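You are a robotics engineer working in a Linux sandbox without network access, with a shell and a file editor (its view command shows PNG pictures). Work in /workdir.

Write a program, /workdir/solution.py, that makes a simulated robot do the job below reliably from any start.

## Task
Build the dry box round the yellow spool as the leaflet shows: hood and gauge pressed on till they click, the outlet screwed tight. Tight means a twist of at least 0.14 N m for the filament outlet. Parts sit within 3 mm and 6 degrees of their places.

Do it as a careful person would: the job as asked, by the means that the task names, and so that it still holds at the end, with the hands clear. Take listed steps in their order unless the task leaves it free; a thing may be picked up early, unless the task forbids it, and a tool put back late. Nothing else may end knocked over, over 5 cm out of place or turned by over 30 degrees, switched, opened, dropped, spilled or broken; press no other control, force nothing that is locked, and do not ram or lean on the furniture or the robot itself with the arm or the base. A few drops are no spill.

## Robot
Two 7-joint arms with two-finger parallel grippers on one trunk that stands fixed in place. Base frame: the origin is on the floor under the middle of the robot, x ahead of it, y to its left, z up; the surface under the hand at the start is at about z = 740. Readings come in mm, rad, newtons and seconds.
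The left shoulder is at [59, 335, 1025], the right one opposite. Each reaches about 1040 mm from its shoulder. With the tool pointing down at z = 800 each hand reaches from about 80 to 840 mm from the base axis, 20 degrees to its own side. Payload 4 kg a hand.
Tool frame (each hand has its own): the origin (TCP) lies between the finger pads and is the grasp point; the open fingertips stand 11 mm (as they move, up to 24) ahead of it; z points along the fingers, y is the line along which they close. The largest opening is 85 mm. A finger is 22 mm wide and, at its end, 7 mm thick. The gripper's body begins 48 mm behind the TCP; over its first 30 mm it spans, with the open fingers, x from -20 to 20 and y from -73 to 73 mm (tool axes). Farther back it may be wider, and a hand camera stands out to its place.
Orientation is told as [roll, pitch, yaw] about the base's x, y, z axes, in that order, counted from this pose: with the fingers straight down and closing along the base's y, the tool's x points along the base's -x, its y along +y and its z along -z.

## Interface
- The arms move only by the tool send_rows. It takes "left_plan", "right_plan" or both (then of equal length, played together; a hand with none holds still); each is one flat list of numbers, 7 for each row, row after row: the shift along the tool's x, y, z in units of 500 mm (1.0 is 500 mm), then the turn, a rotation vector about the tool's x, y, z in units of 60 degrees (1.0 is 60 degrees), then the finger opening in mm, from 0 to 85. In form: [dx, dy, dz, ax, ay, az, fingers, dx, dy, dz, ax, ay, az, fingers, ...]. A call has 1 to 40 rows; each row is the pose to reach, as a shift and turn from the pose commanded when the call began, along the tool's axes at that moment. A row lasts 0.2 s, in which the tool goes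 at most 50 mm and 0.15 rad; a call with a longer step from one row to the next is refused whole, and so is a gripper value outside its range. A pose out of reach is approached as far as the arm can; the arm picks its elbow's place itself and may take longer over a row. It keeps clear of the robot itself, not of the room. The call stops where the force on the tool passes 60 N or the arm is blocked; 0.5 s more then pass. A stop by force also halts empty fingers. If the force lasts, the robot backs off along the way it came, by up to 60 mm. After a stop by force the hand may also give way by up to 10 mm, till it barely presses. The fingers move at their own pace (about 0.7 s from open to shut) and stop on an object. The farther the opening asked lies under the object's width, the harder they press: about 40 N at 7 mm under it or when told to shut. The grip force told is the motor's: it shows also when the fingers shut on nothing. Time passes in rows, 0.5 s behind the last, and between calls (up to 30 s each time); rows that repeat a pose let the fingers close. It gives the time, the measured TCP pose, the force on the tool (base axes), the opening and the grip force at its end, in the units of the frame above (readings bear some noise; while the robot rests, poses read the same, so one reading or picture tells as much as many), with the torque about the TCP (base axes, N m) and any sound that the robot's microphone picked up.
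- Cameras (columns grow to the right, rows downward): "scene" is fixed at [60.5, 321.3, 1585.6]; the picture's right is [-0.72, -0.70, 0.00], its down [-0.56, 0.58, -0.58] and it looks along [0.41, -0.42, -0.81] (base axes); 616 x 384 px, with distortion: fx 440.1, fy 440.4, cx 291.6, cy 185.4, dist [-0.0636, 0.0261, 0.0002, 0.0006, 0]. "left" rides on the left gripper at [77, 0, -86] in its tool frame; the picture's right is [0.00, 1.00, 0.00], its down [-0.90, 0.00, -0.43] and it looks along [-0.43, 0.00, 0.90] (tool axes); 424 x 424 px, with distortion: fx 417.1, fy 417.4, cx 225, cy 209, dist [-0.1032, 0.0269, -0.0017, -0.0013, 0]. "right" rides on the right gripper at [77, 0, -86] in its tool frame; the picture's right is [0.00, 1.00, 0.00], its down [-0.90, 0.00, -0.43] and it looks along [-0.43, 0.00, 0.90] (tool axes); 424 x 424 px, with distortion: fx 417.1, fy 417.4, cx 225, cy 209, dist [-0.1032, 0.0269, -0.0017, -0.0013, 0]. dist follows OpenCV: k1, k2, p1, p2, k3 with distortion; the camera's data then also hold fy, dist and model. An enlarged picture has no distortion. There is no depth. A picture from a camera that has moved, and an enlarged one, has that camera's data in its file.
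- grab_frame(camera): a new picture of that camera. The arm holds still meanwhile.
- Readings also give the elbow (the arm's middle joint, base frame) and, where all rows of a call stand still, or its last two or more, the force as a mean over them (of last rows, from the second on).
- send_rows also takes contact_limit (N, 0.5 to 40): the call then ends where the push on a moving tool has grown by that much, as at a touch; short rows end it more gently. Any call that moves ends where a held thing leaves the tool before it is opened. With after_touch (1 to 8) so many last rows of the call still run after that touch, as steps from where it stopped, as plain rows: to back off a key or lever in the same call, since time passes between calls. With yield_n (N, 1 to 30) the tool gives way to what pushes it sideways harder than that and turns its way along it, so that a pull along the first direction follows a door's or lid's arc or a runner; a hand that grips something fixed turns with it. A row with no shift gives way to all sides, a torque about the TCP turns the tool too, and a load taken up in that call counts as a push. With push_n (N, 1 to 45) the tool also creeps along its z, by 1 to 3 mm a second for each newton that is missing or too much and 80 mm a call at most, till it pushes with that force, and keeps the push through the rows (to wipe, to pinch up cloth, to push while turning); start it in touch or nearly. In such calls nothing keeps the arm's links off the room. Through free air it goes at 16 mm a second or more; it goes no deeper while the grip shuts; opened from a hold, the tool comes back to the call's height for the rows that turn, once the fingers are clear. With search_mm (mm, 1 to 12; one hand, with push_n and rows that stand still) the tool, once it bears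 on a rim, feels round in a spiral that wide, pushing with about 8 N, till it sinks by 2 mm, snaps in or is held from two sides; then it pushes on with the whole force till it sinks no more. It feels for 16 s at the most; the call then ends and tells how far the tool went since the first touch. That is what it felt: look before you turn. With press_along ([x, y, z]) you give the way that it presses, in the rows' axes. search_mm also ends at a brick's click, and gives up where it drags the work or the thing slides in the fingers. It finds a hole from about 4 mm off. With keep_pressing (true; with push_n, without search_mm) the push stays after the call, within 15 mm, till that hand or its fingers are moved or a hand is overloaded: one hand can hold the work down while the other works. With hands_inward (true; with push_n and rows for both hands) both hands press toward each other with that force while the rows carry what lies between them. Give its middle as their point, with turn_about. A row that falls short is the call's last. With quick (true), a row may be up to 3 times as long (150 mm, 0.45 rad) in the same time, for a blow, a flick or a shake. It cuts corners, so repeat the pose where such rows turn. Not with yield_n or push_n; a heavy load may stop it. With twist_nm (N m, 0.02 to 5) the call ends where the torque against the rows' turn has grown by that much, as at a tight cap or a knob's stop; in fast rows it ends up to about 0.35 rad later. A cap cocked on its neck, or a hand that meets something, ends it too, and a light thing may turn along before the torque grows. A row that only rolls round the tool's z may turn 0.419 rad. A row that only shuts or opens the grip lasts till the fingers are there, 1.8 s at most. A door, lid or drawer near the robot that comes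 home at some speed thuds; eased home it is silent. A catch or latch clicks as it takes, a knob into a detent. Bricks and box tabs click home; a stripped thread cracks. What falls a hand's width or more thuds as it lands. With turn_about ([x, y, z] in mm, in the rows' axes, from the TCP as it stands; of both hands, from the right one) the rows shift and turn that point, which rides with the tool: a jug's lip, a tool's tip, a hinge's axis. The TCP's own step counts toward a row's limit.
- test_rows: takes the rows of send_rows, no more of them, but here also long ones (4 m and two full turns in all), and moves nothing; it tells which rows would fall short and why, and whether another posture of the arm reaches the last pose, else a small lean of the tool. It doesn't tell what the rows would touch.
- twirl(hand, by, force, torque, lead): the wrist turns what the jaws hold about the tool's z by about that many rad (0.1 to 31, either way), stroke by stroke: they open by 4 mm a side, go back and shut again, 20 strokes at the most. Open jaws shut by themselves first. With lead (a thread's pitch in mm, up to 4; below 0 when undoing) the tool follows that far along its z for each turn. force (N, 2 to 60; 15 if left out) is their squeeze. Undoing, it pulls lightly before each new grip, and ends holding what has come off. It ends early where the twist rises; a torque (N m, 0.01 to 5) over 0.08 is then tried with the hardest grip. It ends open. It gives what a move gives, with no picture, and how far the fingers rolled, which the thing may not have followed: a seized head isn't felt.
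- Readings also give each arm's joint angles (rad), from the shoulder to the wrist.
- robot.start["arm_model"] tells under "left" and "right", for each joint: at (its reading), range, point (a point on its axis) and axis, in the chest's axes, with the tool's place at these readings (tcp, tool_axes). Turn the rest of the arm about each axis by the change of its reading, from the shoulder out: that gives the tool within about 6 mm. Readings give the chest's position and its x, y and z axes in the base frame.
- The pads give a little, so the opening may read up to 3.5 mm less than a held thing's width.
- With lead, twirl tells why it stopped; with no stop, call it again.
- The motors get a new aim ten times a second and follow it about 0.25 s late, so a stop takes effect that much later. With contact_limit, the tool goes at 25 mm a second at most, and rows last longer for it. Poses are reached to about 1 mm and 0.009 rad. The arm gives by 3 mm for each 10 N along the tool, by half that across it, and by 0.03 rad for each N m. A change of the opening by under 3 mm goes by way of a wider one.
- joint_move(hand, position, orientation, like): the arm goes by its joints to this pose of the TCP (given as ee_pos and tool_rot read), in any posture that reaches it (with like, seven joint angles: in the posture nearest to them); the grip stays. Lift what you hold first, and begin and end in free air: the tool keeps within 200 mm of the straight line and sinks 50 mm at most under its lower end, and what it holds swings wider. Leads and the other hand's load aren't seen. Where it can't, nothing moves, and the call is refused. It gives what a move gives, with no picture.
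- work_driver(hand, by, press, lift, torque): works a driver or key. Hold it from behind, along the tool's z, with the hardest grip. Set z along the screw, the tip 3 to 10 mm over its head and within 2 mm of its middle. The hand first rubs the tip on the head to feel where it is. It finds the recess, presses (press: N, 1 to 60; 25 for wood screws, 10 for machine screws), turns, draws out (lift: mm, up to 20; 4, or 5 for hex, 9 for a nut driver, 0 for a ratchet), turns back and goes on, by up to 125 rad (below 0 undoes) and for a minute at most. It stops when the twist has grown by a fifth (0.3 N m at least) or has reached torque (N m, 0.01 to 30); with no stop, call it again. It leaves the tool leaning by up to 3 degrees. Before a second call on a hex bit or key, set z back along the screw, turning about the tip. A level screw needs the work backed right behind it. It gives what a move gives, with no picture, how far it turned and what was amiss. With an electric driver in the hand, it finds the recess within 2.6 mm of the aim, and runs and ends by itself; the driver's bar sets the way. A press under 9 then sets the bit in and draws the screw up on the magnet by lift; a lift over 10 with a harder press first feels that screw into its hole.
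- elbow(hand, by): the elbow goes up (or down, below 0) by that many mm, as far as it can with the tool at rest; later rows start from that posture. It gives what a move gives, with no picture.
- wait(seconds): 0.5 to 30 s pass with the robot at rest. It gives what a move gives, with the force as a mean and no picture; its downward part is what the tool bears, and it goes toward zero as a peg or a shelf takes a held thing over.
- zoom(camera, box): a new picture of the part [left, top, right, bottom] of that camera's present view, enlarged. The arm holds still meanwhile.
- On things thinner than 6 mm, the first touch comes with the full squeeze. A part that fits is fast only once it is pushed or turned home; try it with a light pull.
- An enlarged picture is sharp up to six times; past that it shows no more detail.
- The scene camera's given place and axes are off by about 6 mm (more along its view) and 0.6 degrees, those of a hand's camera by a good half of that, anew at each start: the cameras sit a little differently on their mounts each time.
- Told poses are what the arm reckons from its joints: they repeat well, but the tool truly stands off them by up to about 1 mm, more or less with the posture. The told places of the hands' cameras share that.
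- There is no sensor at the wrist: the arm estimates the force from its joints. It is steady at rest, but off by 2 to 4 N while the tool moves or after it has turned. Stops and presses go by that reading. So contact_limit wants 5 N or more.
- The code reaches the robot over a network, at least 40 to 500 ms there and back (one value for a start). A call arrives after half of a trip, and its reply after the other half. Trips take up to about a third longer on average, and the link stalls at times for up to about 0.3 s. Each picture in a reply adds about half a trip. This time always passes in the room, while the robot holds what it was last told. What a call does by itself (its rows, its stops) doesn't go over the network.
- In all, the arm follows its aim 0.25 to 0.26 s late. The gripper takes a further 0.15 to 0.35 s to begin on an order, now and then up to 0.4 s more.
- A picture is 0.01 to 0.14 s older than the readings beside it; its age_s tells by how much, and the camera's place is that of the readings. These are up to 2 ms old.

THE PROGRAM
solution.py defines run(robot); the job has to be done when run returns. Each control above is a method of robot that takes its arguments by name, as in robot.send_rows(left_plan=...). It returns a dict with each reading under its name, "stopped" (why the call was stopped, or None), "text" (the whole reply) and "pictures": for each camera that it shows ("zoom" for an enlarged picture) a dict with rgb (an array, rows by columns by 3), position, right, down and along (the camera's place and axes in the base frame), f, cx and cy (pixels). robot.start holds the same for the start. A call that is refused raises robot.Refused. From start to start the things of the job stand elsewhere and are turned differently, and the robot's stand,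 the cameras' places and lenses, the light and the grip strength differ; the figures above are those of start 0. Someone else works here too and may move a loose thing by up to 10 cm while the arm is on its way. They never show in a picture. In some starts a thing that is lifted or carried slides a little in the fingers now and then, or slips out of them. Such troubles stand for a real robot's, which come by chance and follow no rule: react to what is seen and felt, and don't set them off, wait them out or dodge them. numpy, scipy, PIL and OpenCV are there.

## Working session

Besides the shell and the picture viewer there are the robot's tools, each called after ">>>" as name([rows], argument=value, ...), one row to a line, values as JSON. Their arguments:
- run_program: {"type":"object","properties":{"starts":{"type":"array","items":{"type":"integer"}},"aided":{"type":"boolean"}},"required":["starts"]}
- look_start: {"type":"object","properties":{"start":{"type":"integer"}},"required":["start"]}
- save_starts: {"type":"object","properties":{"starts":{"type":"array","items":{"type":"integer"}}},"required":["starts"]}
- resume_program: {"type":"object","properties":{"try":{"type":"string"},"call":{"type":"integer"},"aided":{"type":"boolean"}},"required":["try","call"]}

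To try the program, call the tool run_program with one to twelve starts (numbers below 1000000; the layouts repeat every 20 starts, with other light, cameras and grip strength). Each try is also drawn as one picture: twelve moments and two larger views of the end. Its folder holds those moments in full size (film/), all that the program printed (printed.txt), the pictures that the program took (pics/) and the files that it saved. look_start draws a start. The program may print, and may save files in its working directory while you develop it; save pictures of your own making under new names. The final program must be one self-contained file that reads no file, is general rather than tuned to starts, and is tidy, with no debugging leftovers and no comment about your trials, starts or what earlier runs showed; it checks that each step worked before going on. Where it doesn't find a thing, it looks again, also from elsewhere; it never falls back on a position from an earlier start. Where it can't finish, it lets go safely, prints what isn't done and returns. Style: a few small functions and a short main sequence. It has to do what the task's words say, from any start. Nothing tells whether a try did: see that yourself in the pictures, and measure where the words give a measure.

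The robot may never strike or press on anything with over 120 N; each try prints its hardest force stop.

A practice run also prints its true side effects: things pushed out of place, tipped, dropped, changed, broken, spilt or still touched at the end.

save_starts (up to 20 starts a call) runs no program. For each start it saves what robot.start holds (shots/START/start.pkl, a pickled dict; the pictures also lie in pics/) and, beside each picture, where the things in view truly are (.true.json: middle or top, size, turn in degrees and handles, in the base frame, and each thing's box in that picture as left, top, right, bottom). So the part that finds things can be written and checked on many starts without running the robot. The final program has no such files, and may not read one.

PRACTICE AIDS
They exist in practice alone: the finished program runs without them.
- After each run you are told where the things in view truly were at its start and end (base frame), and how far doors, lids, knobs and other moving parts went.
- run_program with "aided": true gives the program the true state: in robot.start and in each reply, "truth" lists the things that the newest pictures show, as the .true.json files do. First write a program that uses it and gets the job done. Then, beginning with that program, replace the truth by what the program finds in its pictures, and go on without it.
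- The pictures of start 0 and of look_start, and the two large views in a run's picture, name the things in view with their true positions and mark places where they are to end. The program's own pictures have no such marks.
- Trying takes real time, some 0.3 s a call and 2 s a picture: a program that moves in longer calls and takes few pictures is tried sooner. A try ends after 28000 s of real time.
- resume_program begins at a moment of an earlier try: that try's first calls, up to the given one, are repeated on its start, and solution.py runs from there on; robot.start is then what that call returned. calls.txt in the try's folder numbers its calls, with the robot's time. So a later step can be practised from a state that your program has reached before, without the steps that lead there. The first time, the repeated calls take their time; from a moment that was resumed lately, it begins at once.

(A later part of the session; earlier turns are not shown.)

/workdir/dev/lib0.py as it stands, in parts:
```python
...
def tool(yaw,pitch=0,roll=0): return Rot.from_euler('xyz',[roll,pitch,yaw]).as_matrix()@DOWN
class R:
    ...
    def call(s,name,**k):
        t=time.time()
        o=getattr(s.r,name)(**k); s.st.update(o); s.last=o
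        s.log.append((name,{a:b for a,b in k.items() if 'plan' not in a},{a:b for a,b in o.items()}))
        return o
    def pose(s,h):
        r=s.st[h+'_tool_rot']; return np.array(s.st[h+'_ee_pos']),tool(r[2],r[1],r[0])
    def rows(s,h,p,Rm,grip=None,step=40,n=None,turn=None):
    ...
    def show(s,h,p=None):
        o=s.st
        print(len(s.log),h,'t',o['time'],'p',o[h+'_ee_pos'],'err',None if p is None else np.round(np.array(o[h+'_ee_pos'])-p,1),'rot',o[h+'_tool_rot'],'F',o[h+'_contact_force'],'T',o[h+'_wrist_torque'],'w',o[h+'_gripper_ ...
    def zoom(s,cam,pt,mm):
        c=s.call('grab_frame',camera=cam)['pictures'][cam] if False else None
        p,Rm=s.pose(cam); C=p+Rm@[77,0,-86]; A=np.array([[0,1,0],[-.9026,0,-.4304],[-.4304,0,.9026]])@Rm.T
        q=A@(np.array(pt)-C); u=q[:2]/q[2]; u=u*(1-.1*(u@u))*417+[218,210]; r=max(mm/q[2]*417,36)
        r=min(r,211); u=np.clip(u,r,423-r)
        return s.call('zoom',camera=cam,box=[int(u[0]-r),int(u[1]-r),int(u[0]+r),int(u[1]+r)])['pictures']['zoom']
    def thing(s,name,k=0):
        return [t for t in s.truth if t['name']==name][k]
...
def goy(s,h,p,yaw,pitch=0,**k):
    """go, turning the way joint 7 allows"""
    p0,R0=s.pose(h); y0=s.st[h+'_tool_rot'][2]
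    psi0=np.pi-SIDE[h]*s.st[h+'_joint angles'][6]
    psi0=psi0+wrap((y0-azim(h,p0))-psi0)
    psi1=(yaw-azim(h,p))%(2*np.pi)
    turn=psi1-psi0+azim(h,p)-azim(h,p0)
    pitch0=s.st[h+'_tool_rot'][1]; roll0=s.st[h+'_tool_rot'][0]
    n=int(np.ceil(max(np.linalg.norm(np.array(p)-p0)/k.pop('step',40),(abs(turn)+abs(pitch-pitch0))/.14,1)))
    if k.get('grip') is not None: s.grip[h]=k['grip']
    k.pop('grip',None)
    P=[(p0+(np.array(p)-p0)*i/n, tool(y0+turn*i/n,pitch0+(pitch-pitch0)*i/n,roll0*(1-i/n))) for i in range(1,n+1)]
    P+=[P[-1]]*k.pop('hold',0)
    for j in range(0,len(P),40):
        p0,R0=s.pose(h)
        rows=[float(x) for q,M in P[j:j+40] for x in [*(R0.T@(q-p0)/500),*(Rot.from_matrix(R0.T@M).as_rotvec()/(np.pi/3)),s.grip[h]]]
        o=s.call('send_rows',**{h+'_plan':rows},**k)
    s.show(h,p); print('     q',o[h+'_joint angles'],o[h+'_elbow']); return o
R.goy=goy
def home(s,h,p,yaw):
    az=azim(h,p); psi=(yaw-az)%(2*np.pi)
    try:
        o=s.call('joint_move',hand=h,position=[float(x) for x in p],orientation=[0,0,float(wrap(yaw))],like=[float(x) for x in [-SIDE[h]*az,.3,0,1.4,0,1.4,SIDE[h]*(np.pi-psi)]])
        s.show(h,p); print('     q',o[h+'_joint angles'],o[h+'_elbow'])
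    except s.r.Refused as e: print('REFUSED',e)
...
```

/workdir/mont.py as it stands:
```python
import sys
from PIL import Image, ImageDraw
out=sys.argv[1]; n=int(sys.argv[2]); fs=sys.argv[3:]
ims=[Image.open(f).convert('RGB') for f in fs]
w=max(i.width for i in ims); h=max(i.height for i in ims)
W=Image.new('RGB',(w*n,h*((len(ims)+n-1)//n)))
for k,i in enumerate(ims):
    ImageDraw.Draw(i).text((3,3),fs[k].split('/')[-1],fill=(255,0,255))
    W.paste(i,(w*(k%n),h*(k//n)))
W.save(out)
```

View /tmp/m.png

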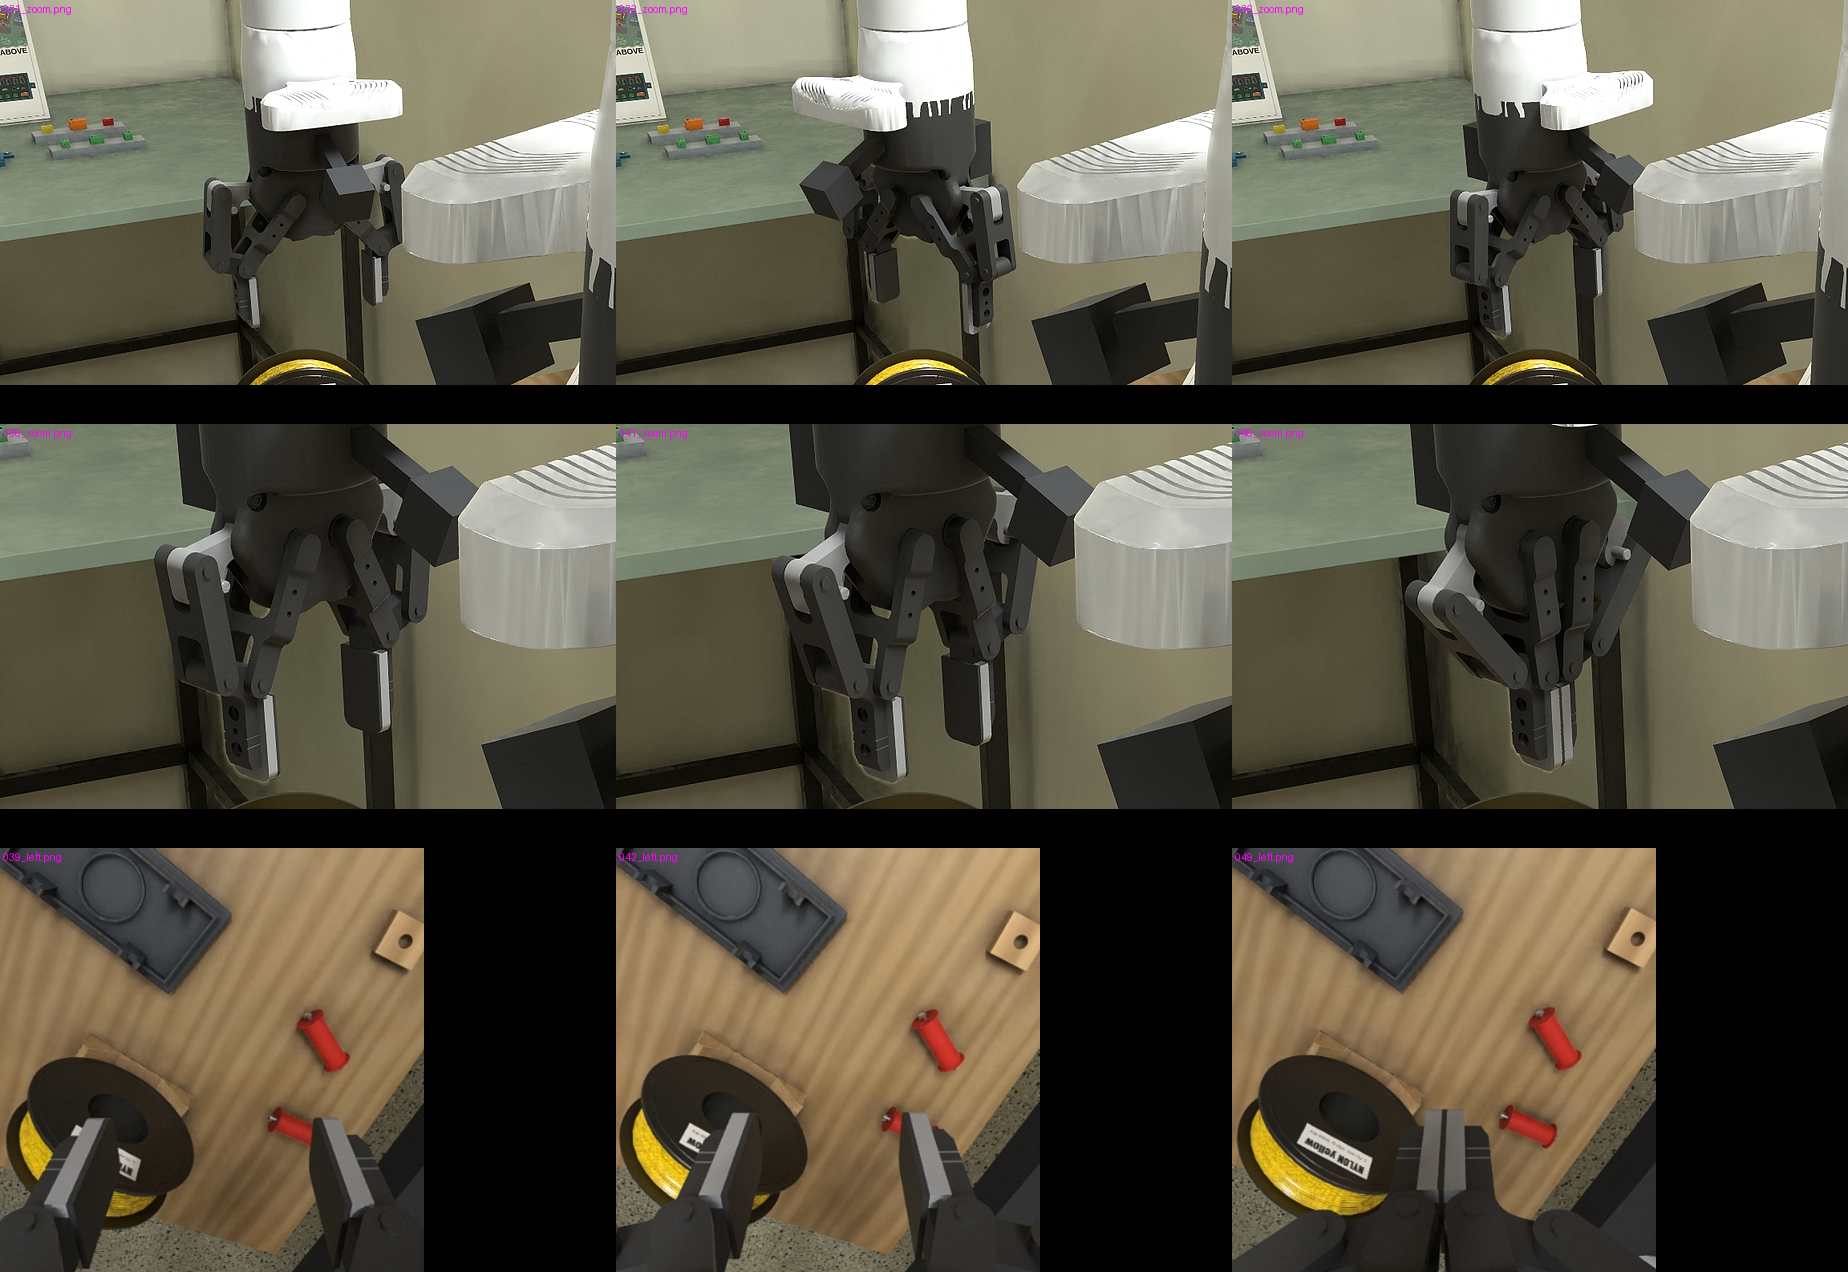

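View /tmp/m2.png

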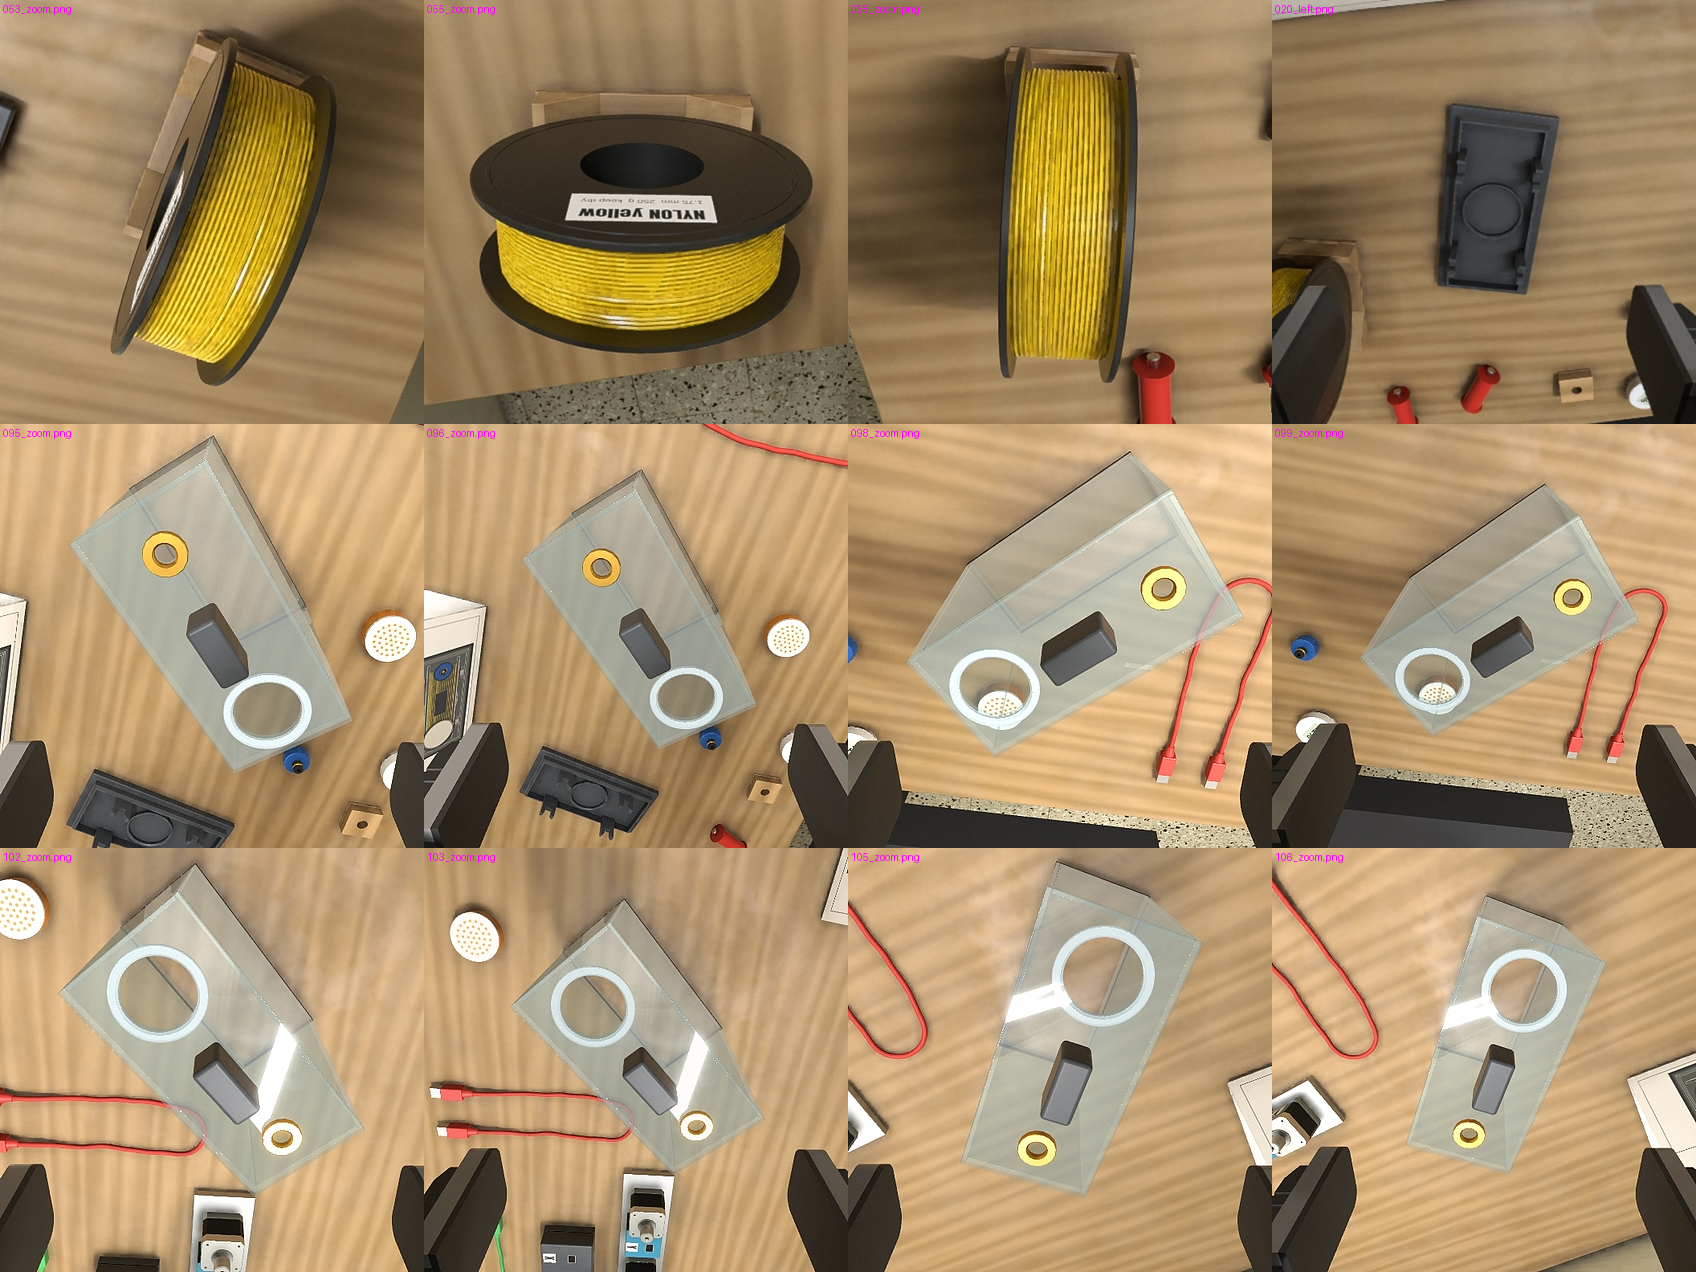

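```bash
cd /workdir; cat > dev/vis0.py <<'E'
import numpy as np, cv2, pickle
from scipy.spatial.transform import Rotation as Rot
from scipy.optimize import least_squares
from scipy.ndimage import map_coordinates, gaussian_filter
class View:
    def __init__(s,pic,mount=np.zeros(6),hand=None,tool=None):
        s.rgb=pic['rgb'].astype(np.float32); s.pic=pic; s.hand=hand; s.tool=tool
        s.C0=np.array(pic['position'],float); s.A0=Rot.from_matrix(np.array([pic['right'],pic['down'],pic['along']])).as_matrix()
        s.f=pic['f']; s.c=np.array([pic['cx'],pic['cy']]); s.set(mount)
    def set(s,m):
        s.C=s.C0+m[:3]@s.A0; s.A=Rot.from_rotvec(np.asarray(m[3:6])/100).as_matrix()@s.A0
        s.dc=m[6] if len(m)>6 else 0
    def project(s,P):
        q=(P-s.C)@s.A.T; return q[...,:2]/q[...,2:]*s.f+s.c+s.dc
    def ray(s,u):
        u=(np.asarray(u,float)-s.c-s.dc)/s.f; return np.concatenate([u,np.ones_like(u[...,:1])],-1)@s.A
    def onplane(s,u,z):
        d=s.ray(u); return s.C+d*((z-s.C[2])/d[...,2:])
def place(P,pose):
    return P@Rot.from_euler('z',pose[3]).as_matrix().T+pose[:3]
def box(l,w,z0,z1,x=0,y=0): return np.array([[x+a*l/2,y+b*w/2,z] for a in(-1,1) for b in(-1,1) for z in(z0,z1)])
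def disc(d,*zs,x=0,y=0,n=48):
    a=np.arange(n)*2*np.pi/n
    return np.array([[x+d/2*np.cos(t),y+d/2*np.sin(t),z] for z in zs for t in a])
def outline(v,W,spacing=4):
    """indices i,j, fraction, outward normal"""
    u=v.project(W); h=cv2.convexHull(u.astype(np.float32),returnPoints=False)[:,0]; k=np.roll(h,-1)
    e=u[k]-u[h]; L=np.linalg.norm(e,axis=1); cum=np.concatenate([[0],np.cumsum(L)])
    s=np.arange(spacing/2,cum[-1],spacing); m=np.searchsorted(cum,s)-1
    n=np.c_[e[m,1],-e[m,0]]/L[m,None]
    return h[m],k[m],((s-cum[m])/L[m])[:,None],n
def edges(img,u,n,r):
    t=np.arange(-r-1,r+1.01,.5); q=u[:,None]+n[:,None]*t[None,:,None]
    prof=map_coordinates(img,[q[...,1],q[...,0]],order=1,cval=np.nan)
    g=np.nan_to_num(prof[:,:-2]-prof[:,2:],nan=-1); t=t[1:-1]
    k=np.clip(g.argmax(1),1,len(t)-2); i=np.arange(len(u)); a,b,c=g[i,k-1],g[i,k],g[i,k+1]
    off=t[k]+.25*np.clip((a-c)/np.minimum(a-2*b+c,-1e-9),-2,2)
    return off,np.where((g.min(1)>-1)&(b>=a)&(b>=c),b,0)
def load(run):
    L=pickle.load(open(f'/workdir/runs/{run}/log.pkl','rb')); V={}; st={}
    for i,(n,k,o) in enumerate(L):
        st.update(o)
        if n=='zoom' and 'zoom' in o['pictures']:
            h=k['camera']; tool=None
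            if h!='scene':
                r=st[h+'_tool_rot']; tool=(np.array(st[h+'_ee_pos']),Rot.from_euler('xyz',r).as_matrix()@np.diag([-1.,1,-1]),st[h+'_gripper_width'])
            V[i+1]=View(o['pictures']['zoom'],hand=h,tool=tool); V[i+1].truth=o.get('truth')
    return V,L
def rectify(v,pose,z,ext,res):
    xs=np.arange(ext[0],ext[1],res); ys=np.arange(ext[3],ext[2],-res); X,Y=np.meshgrid(xs,ys)
    u=v.project(place(np.stack([X,Y,X*0+z],-1),pose)).astype(np.float32)
    return cv2.remap(v.rgb,u[...,0],u[...,1],cv2.INTER_LINEAR)
def draw(v,solids,scale=2,gamma=1,col=(0,255,0)):
    im=cv2.resize((255*(v.rgb/255)**gamma).astype(np.uint8),None,fx=scale,fy=scale,interpolation=cv2.INTER_CUBIC)
    for W in solids:
        u=(v.project(W)+.5)*scale-.5; h=cv2.convexHull(u.astype(np.float32))[:,0]
        cv2.polylines(im,[np.round(h*16).astype(np.int32)],True,col,1,cv2.LINE_AA,4)
    return im
def save(fn,ims,n=3):
    h=max(i.shape[0] for i in ims); w=max(i.shape[1] for i in ims)
    W=np.zeros((h*((len(ims)+n-1)//n),w*min(n,len(ims)),3),np.uint8)
    for k,i in enumerate(ims): W[h*(k//n):h*(k//n)+i.shape[0],w*(k%n):w*(k%n)+i.shape[1]]=np.clip(i,0,255)
    cv2.imwrite(fn,W[...,::-1])
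def gfit(views,model,x0,score,radii=(14,7,4,3,3),setup=None,prior=None,verbose=True):
    """model(x,v)-> list of (world pts,sign); general offline fit"""
    x=np.array(x0,float); imgs=[score(v.rgb) for v in views]
    for r in radii:
        if setup: setup(x)
        obs=[]
        for v,img in zip(views,imgs):
            for si,(W,sg) in enumerate(model(x,v)):
                i,j,t,n=outline(v,W); u=v.project(W[i]*(1-t)+W[j]*t)
                im=img[si] if isinstance(img,list) else img
                off,g=edges(im*sg,u,n,r); ok=g>.35*np.percentile(g,80)
                obs.append((v,si,i[ok],j[ok],t[ok],n[ok],(u*n).sum(1)[ok]+off[ok]))
        def res(x,split=False):
            if setup: setup(x)
            M={id(v):model(x,v) for v in views}; out=[]
            for v,si,i,j,t,n,d in obs:
                W=M[id(v)][si][0]; out.append((v.project(W[i]*(1-t)+W[j]*t)*n).sum(1)-d)
            if split: return out
            if prior: out.append(prior(x))
            return np.concatenate(out)
        s=least_squares(res,x,loss='cauchy',f_scale=max(.4,r/6),x_scale='jac'); x=s.x
    if verbose: print('med|r|',[f'{np.median(abs(o)):.2f}/{np.median(o):+.2f}' for o in res(x,True)])
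    return x
E
cat > dev/t1.py <<'E'
from vis0 import *
np.set_printoptions(precision=3,suppress=True,linewidth=200)
V,L=load('004_start4'); print({k:v.hand[0] for k,v in V.items()})
def grey(rgb):
    b=gaussian_filter(rgb,(.7,.7,0)); return -(b[...,0]-b[...,2])/(b.sum(2)+60)
def plate(l,w,h,r): return np.vstack([box(l,w,r,h-r),box(l-2*r*.3,w-2*r*.3,r*.3,h-r*.3),box(l-2*r,w-2*r,0,h)])
M={}
for hand in('left','right'):
    vs=[v for k,v in V.items() if v.hand==hand and (k<24 or 50<k<78)]
    def setup(x):
        for v in vs: v.set(x[3:10])
    def model(x,v): return [(place(plate(*x[10:14]),np.array([x[0],x[1],740,x[2]])),1)]
    x0=np.array([551,27,np.radians(165),0,0,0,0,0,0,0,168,84,8,1.5])
    x=gfit(vs,model,x0,grey,radii=(20,10,5,3,3,3),setup=setup,prior=lambda x:np.r_[x[3:9]*.01,x[9]*30,(x[10:]-x0[10:])*[1,1,.1,.5]])
    print(hand,x[:3],np.degrees(x[2]),x[3:10],x[10:]); M[hand]=x
    for v in vs:
        y=gfit([v],lambda y,v:model(np.r_[y,x[3:]],v),x[:3],grey,radii=(3,3),verbose=False); print('   ',(y-x[:3])*[1,1,57.3],v.C)
    if hand=='left': save('/tmp/m.png',[draw(v,[m[0] for m in model(x,v)],gamma=.6) for v in vs[:2]+vs[4:6]],2)
pickle.dump(M,open('/tmp/M.pkl','wb'))
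E
cd dev; time python3 t1.py
```

```text
{5: 'l', 8: 'l', 10: 'l', 12: 'l', 15: 'l', 18: 'l', 20: 'l', 23: 'l', 25: 's', 27: 's', 29: 's', 31: 's', 34: 's', 37: 's', 40: 's', 44: 'l', 46: 'l', 48: 'l', 52: 'r', 56: 'r', 59: 'r', 62: 'r', 66: 'r', 70: 'r', 73: 'r', 77: 'r', 79: 'r', 80: 'r', 82: 'r', 83: 'r', 85: 'r', 86: 'r', 88: 'r', 89: 'r'}
med|r| ['0.18/+0.15', '0.24/-0.05', '0.61/-0.48', '0.27/-0.07', '0.27/-0.16', '0.34/-0.10', '0.28/+0.26', '0.28/+0.05']
left [550.568  27.19    2.867] 164.2492113945315 [ 4.963 -5.269  2.619  0.832  0.585 -0.849 -0.001] [167.521  83.543  10.454   6.163]
    [0.079 0.012 0.052] [ 396.963   31.668 1062.68 ]
    [ 0.072 -0.052  0.014] [445.659  31.862 963.278]
    [ 0.036  0.183 -0.014] [ 517.012 -168.597 1163.233]
    [-0.127 -0.245  0.092] [ 535.955 -125.951 1062.2  ]
    [-0.157  0.044 -0.009] [ 702.004    1.053 1063.102]
    [ 0.5   -0.174 -0.039] [655.585   7.189 963.147]
    [-0.036  0.008 -0.015] [ 589.232  177.058 1061.964]
    [-0.028  0.084  0.008] [ 599.814  231.653 1183.094]
med|r| ['0.36/+0.03', '0.43/-0.10', '0.24/-0.01', '0.38/+0.25', '0.31/+0.06', '0.21/+0.01', '0.38/-0.09', '0.24/-0.03']
right [549.314  28.676   2.877] 164.85604560891895 [ 0.153 -7.481  6.51  -0.05   0.246  0.959 -0.003] [166.94   83.324   4.77    0.712]
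    [ 0.67  -0.259 -0.082] [ 395.971   28.445 1055.994]
    [-0.575  0.3   -0.004] [443.371  28.85  958.694]
    [-0.009 -0.005  0.106] [ 486.648  176.75  1141.416]
    [-0.013 -0.072  0.038] [ 539.021  181.663 1057.81 ]
    [0.004 0.166 0.037] [ 703.15    50.639 1058.013]
    [-0.013  0.057 -0.088] [654.118  43.437 958.499]
    [ 0.026 -0.248  0.067] [ 581.08  -121.557 1059.531]
    [-0.176  0.059  0.039] [ 592.89  -178.696 1178.705]
real	0m3.116s
user	0m3.839s
sys	0m0.343s
```

View /tmp/m.png

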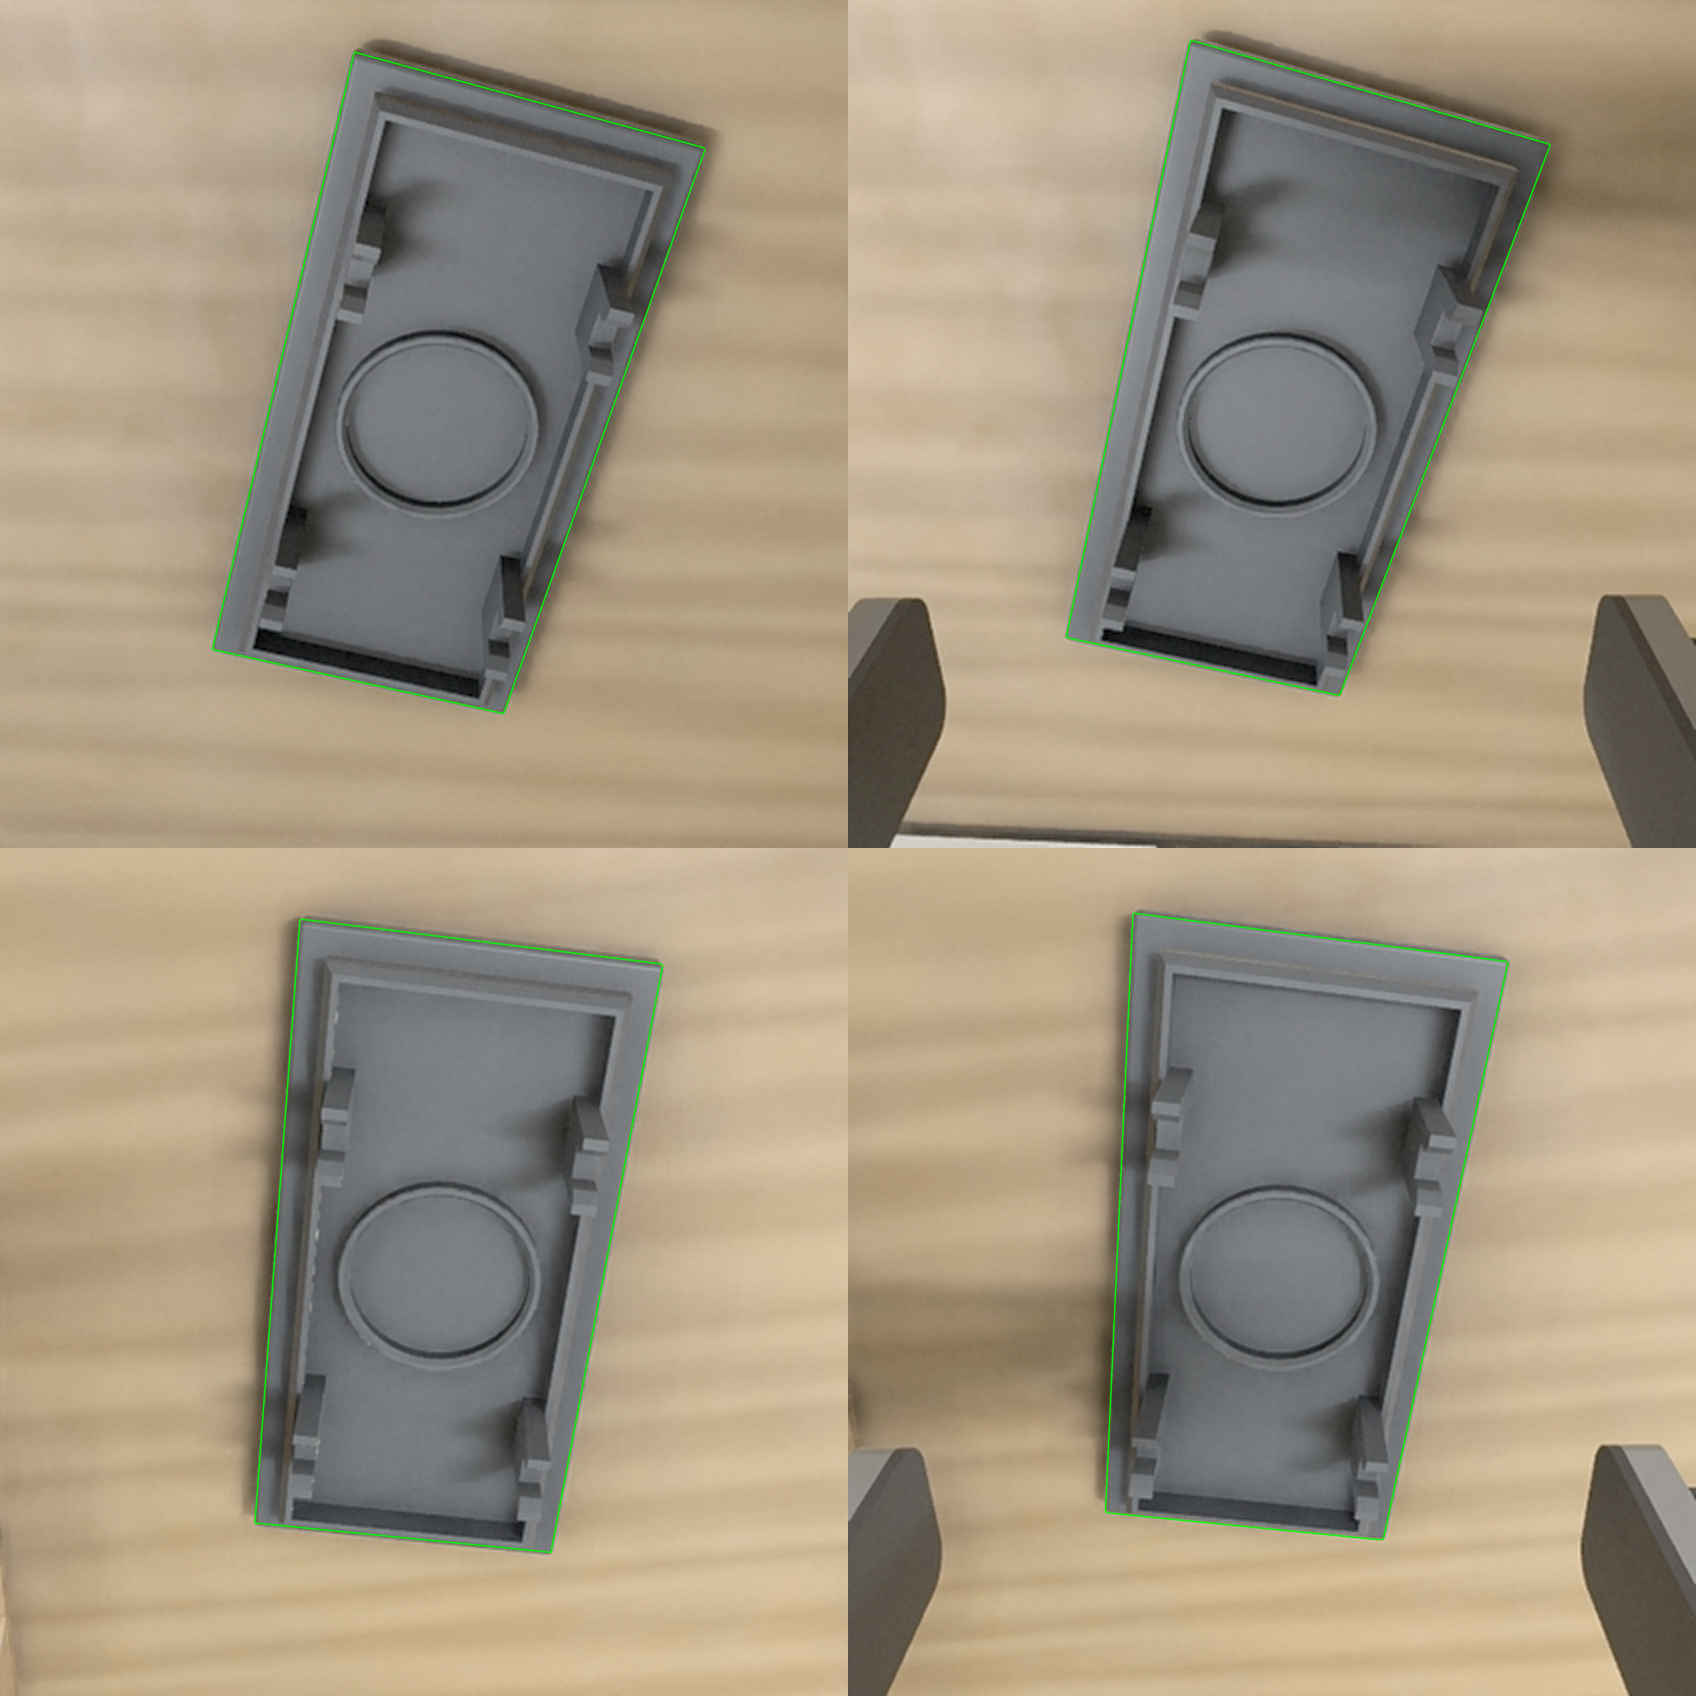

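```bash
cd /workdir; cat > dev/e3.py <<'E'
def run(robot):
    r=R(robot); r.truth=robot.start['truth']
    r.home('left',[400,250,1080],0.5)
    r.home('right',[400,-250,1080],-0.5)
    r.goy('left',[300,500,1100],1.2)
    h='right'
    def look(h,c,yaw,z,mm,pitch=0):
        Rm=tool(yaw,pitch); ax=Rm@[-.43,0,.903]; C=np.array(c)-ax*(z+86-c[2])/-ax[2]
        r.goy(h,C-Rm@[77,0,-86],yaw,pitch,hold=1)
        r.zoom(h,c,mm)
    c=np.array(r.thing('desiccant pod')['centre']); c[2]=758
    for yaw,z in [(-.4,1100),(-.4,960),(-.4,820),(-1.6,820),(-1.6,960),(-2.8,960),(-2.8,1100),(-4.2,1100),(-4.2,960),(-5.5,960),(-5.5,820)]:
        look(h,c,yaw,z,36)
        if z==960:
            p,Rm=r.pose(h); r.call('zoom',camera=h,box=[0,0,424,424])
            r.call('zoom',camera=h,box=[0,274,150,424]); r.call('zoom',camera=h,box=[274,274,424,424])
    r.goy(h,[400,-150,1000],-5.5)
    b=np.array(r.thing('dry box base')['centre']); b[2]=750
    look(h,b,np.radians(75),900,100); r.zoom(h,b+[42,-11,0],50); r.zoom(h,b-[42,-11,0],50)
    look(h,b,np.radians(75),900,100,pitch=.44); r.zoom(h,b+[42,-11,0],50); r.zoom(h,b-[42,-11,0],50)
    look(h,b,np.radians(75),790,100,pitch=-.6); r.zoom(h,b+[42,-11,0],50); r.zoom(h,b-[42,-11,0],50)
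    r.goy(h,[450,0,980],np.radians(75))
    r.goy(h,[450,0,980],np.radians(-15))
    look(h,b,np.radians(-15),790,70,pitch=-.6)
    r.goy(h,[450,0,980],np.radians(-15))
    # side views of held things
    r.home('left',[450,190,1050],-np.pi/2+.3)
    r.goy('left',[420,170,1090],-np.pi/2,-1.1)
    r.save()
E
cat dev/lib0.py dev/e3.py > solution.py; sed -i "s/^        print(len(s.log),h,'t'.*/        print(len(s.log),h[0],'p',o[h+'_ee_pos'],'e',None if p is None else np.round(np.array(o[h+'_ee_pos'])-p,1),'F',o[h+'_contact_force'],'w',o[h+'_gripper_width'],o[h+'_gripper_force'],[l for l in s.last['text'].split('\\\\n') if not l.startswith(('time','left_','right_','chest','stops so')) and 'joints allow' not in l])/; s/; print('     q',o\[h+'_joint angles'\],o\[h+'_elbow'\])//" dev/lib0.py; sed -i "s/r.home('left',\[450,190,1050\],-np.pi\/2+.3)//; s/r.goy('left',\[420,170,1090\],-np.pi\/2,-1.1)//" dev/e3.py; cat dev/lib0.py dev/e3.py > solution.py; python3 -c "import solution"
```

```text
(no output)
```

>>> run_program(starts=[4], aided=true)

```text
start 4: the program ran to its end; ended at 62 s after 58 calls; force stops 0; side effects: none; picture: runs/005_start4/film.png
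truly, at the start (base frame, mm): dry box base middle [551.0, 27.0, 760.0], turned 165.0 degrees; spool roller middle [342.0, 73.0, 753.0], turned -122.0 degrees; spool roller middle [320.0, 165.0, 753.0], turned -93.0 degrees; desiccant pod middle [377.0, -250.0, 749.0], turned 117.0 degrees; small filament spool middle [486.0, 197.0, 817.0], turned -11.0 degrees; dry box hood middle [539.0, -293.0, 840.0], turned -48.0 degrees; humidity gauge middle [308.0, -108.0, 749.0], turned 142.0 degrees; filament outlet middle [421.0, -102.0, 754.0], turned -47.0 degrees; spool chock middle [486.0, 197.0, 753.0], turned -11.0 degrees; outlet stand middle [325.0, -30.0, 747.0], turned -90.0 degrees; dry box leaflet middle [808.0, -9.0, 873.0], turned -94.0 degrees; red motor lead middle [449.0, -450.0, 743.0]
truly, at the end (base frame, mm): dry box base middle [551.0, 27.0, 760.0], turned 165.0 degrees; spool roller middle [342.0, 73.0, 753.0], turned -122.0 degrees; spool roller middle [320.0, 165.0, 753.0], turned -93.0 degrees; desiccant pod middle [377.0, -250.0, 749.0], turned 117.0 degrees; small filament spool middle [486.0, 197.0, 817.0], turned -11.0 degrees; dry box hood middle [539.0, -293.0, 840.0], turned -48.0 degrees; humidity gauge middle [308.0, -108.0, 749.0], turned 142.0 degrees; filament outlet middle [421.0, -102.0, 754.0], turned -47.0 degrees; outlet stand middle [325.0, -30.0, 747.0], turned -90.0 degrees; spool chock middle [486.0, 197.0, 753.0], turned -11.0 degrees; dry box leaflet middle [808.0, -9.0, 873.0], turned -94.0 degrees
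1 l p [399.7, 250.6, 1079.5] e [-0.3  0.6 -0.5] F [-0.4, 0.6, 0.1] w 85.2 0.1 []
2 r p [399.6, -249.9, 1079.7] e [-0.4  0.1 -0.3] F [3.6, 0.1, 0.0] w 85.2 0.1 []
3 l p [300.2, 500.5, 1099.8] e [ 0.2  0.5 -0.2] F [-0.3, 0.7, 2.1] w 85.2 0.0 []
4 r p [260.1, -201.1, 1099.7] e [-0.1 -0.5 -0.3] F [2.8, -2.4, 0.3] w 85.2 0.1 []
6 r p [321.3, -227.1, 959.7] e [-0.3 -0.5 -0.3] F [2.7, -0.2, 1.3] w 85.2 0.0 []
11 r p [382.6, -252.5, 820.7] e [-0.4  0.   0.7] F [2.5, -1.8, -0.4] w 85.2 0.1 []
13 r p [377.4, -256.5, 819.9] e [ 0.6  0.  -0.1] F [6.2, -2.6, 0.5] w 85.2 0.1 []
15 r p [378.4, -189.5, 960.0] e [-0.4  0.4  0. ] F [5.1, -0.4, 0.9] w 85.2 0.0 []
20 r p [433.5, -229.6, 959.5] e [-0.2  0.3 -0.5] F [5.4, -1.6, 0.9] w 85.2 0.2 []
25 r p [495.8, -207.7, 1099.9] e [-0.7 -0.2 -0.1] F [3.8, -3.2, 1.9] w 85.2 0.1 []
27 r p [439.3, -360.8, 1101.3] e [ 0.1 -0.3  1.3] F [5.7, -2.4, 0.6] w 85.2 0.0 []
29 r p [406.5, -302.5, 959.7] e [ 0.  -0.1 -0.3] F [5.0, -2.1, 2.5] w 85.2 0.1 []
34 r p [333.9, -291.7, 959.5] e [-0.5  0.7 -0.5] F [4.1, -2.0, -0.6] w 85.2 0.1 []
39 r p [381.9, -246.4, 820.4] e [ 0.3 -1.   0.4] F [3.1, -3.2, 2.1] w 85.2 0.1 []
41 r p [399.8, -149.6, 1000.2] e [-0.2  0.4  0.2] F [3.4, -1.3, 0.6] w 85.2 0.0 []
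42 r p [541.5, -6.4, 899.2] e [-0.3  0.8 -0.8] F [3.6, -3.0, 1.0] w 85.2 0.0 []
46 r p [556.9, 49.5, 878.9] e [-2.4 -8.4  3.5] F [5.0, -3.0, 0.8] w 85.2 0.0 ['right hand out of reach, approached as far as the arm can: row 4 (row 4: joint 6 at its end (1 is at the shoulder); short by 9.0 mm and 0.052 rad)']
50 r p [524.2, -74.2, 848.8] e [ 0.3 -0.   0.3] F [6.2, 0.5, 0.7] w 85.2 0.1 []
54 r p [449.5, -0.7, 979.7] e [-0.5 -0.7 -0.3] F [3.7, -1.6, -0.7] w 85.2 0.0 []
55 r p [450.4, 0.7, 980.0] e [0.4 0.7 0. ] F [1.9, -2.6, -0.5] w 85.2 0.1 []
56 r p [449.6, 54.3, 848.4] e [-0.2  0.2 -0.1] F [1.9, -2.9, -0.5] w 85.2 0.0 []
58 r p [450.5, -0.8, 980.7] e [ 0.5 -0.8  0.7] F [1.9, -1.0, 1.3] w 85.2 0.1 []
```

```bash
cd /workdir; d=$(ls -d runs/* | tail -1); grep -v "\[\]$" $d/printed.txt | cut -c1-300; python3 mont.py /tmp/m.png 4 $(ls $d/pics/*zoom.png | tail -11) $(ls $d/pics/*zoom.png | head -5 | tail -3) $(ls $d/pics/*zoom.png | head -7 | tail -2)
```

```text
46 r p [556.9, 49.5, 878.9] e [-2.4 -8.4  3.5] F [5.0, -3.0, 0.8] w 85.2 0.0 ['right hand out of reach, approached as far as the arm can: row 4 (row 4: joint 6 at its end (1 is at the shoulder); short by 9.0 mm and 0.052 rad)']
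```

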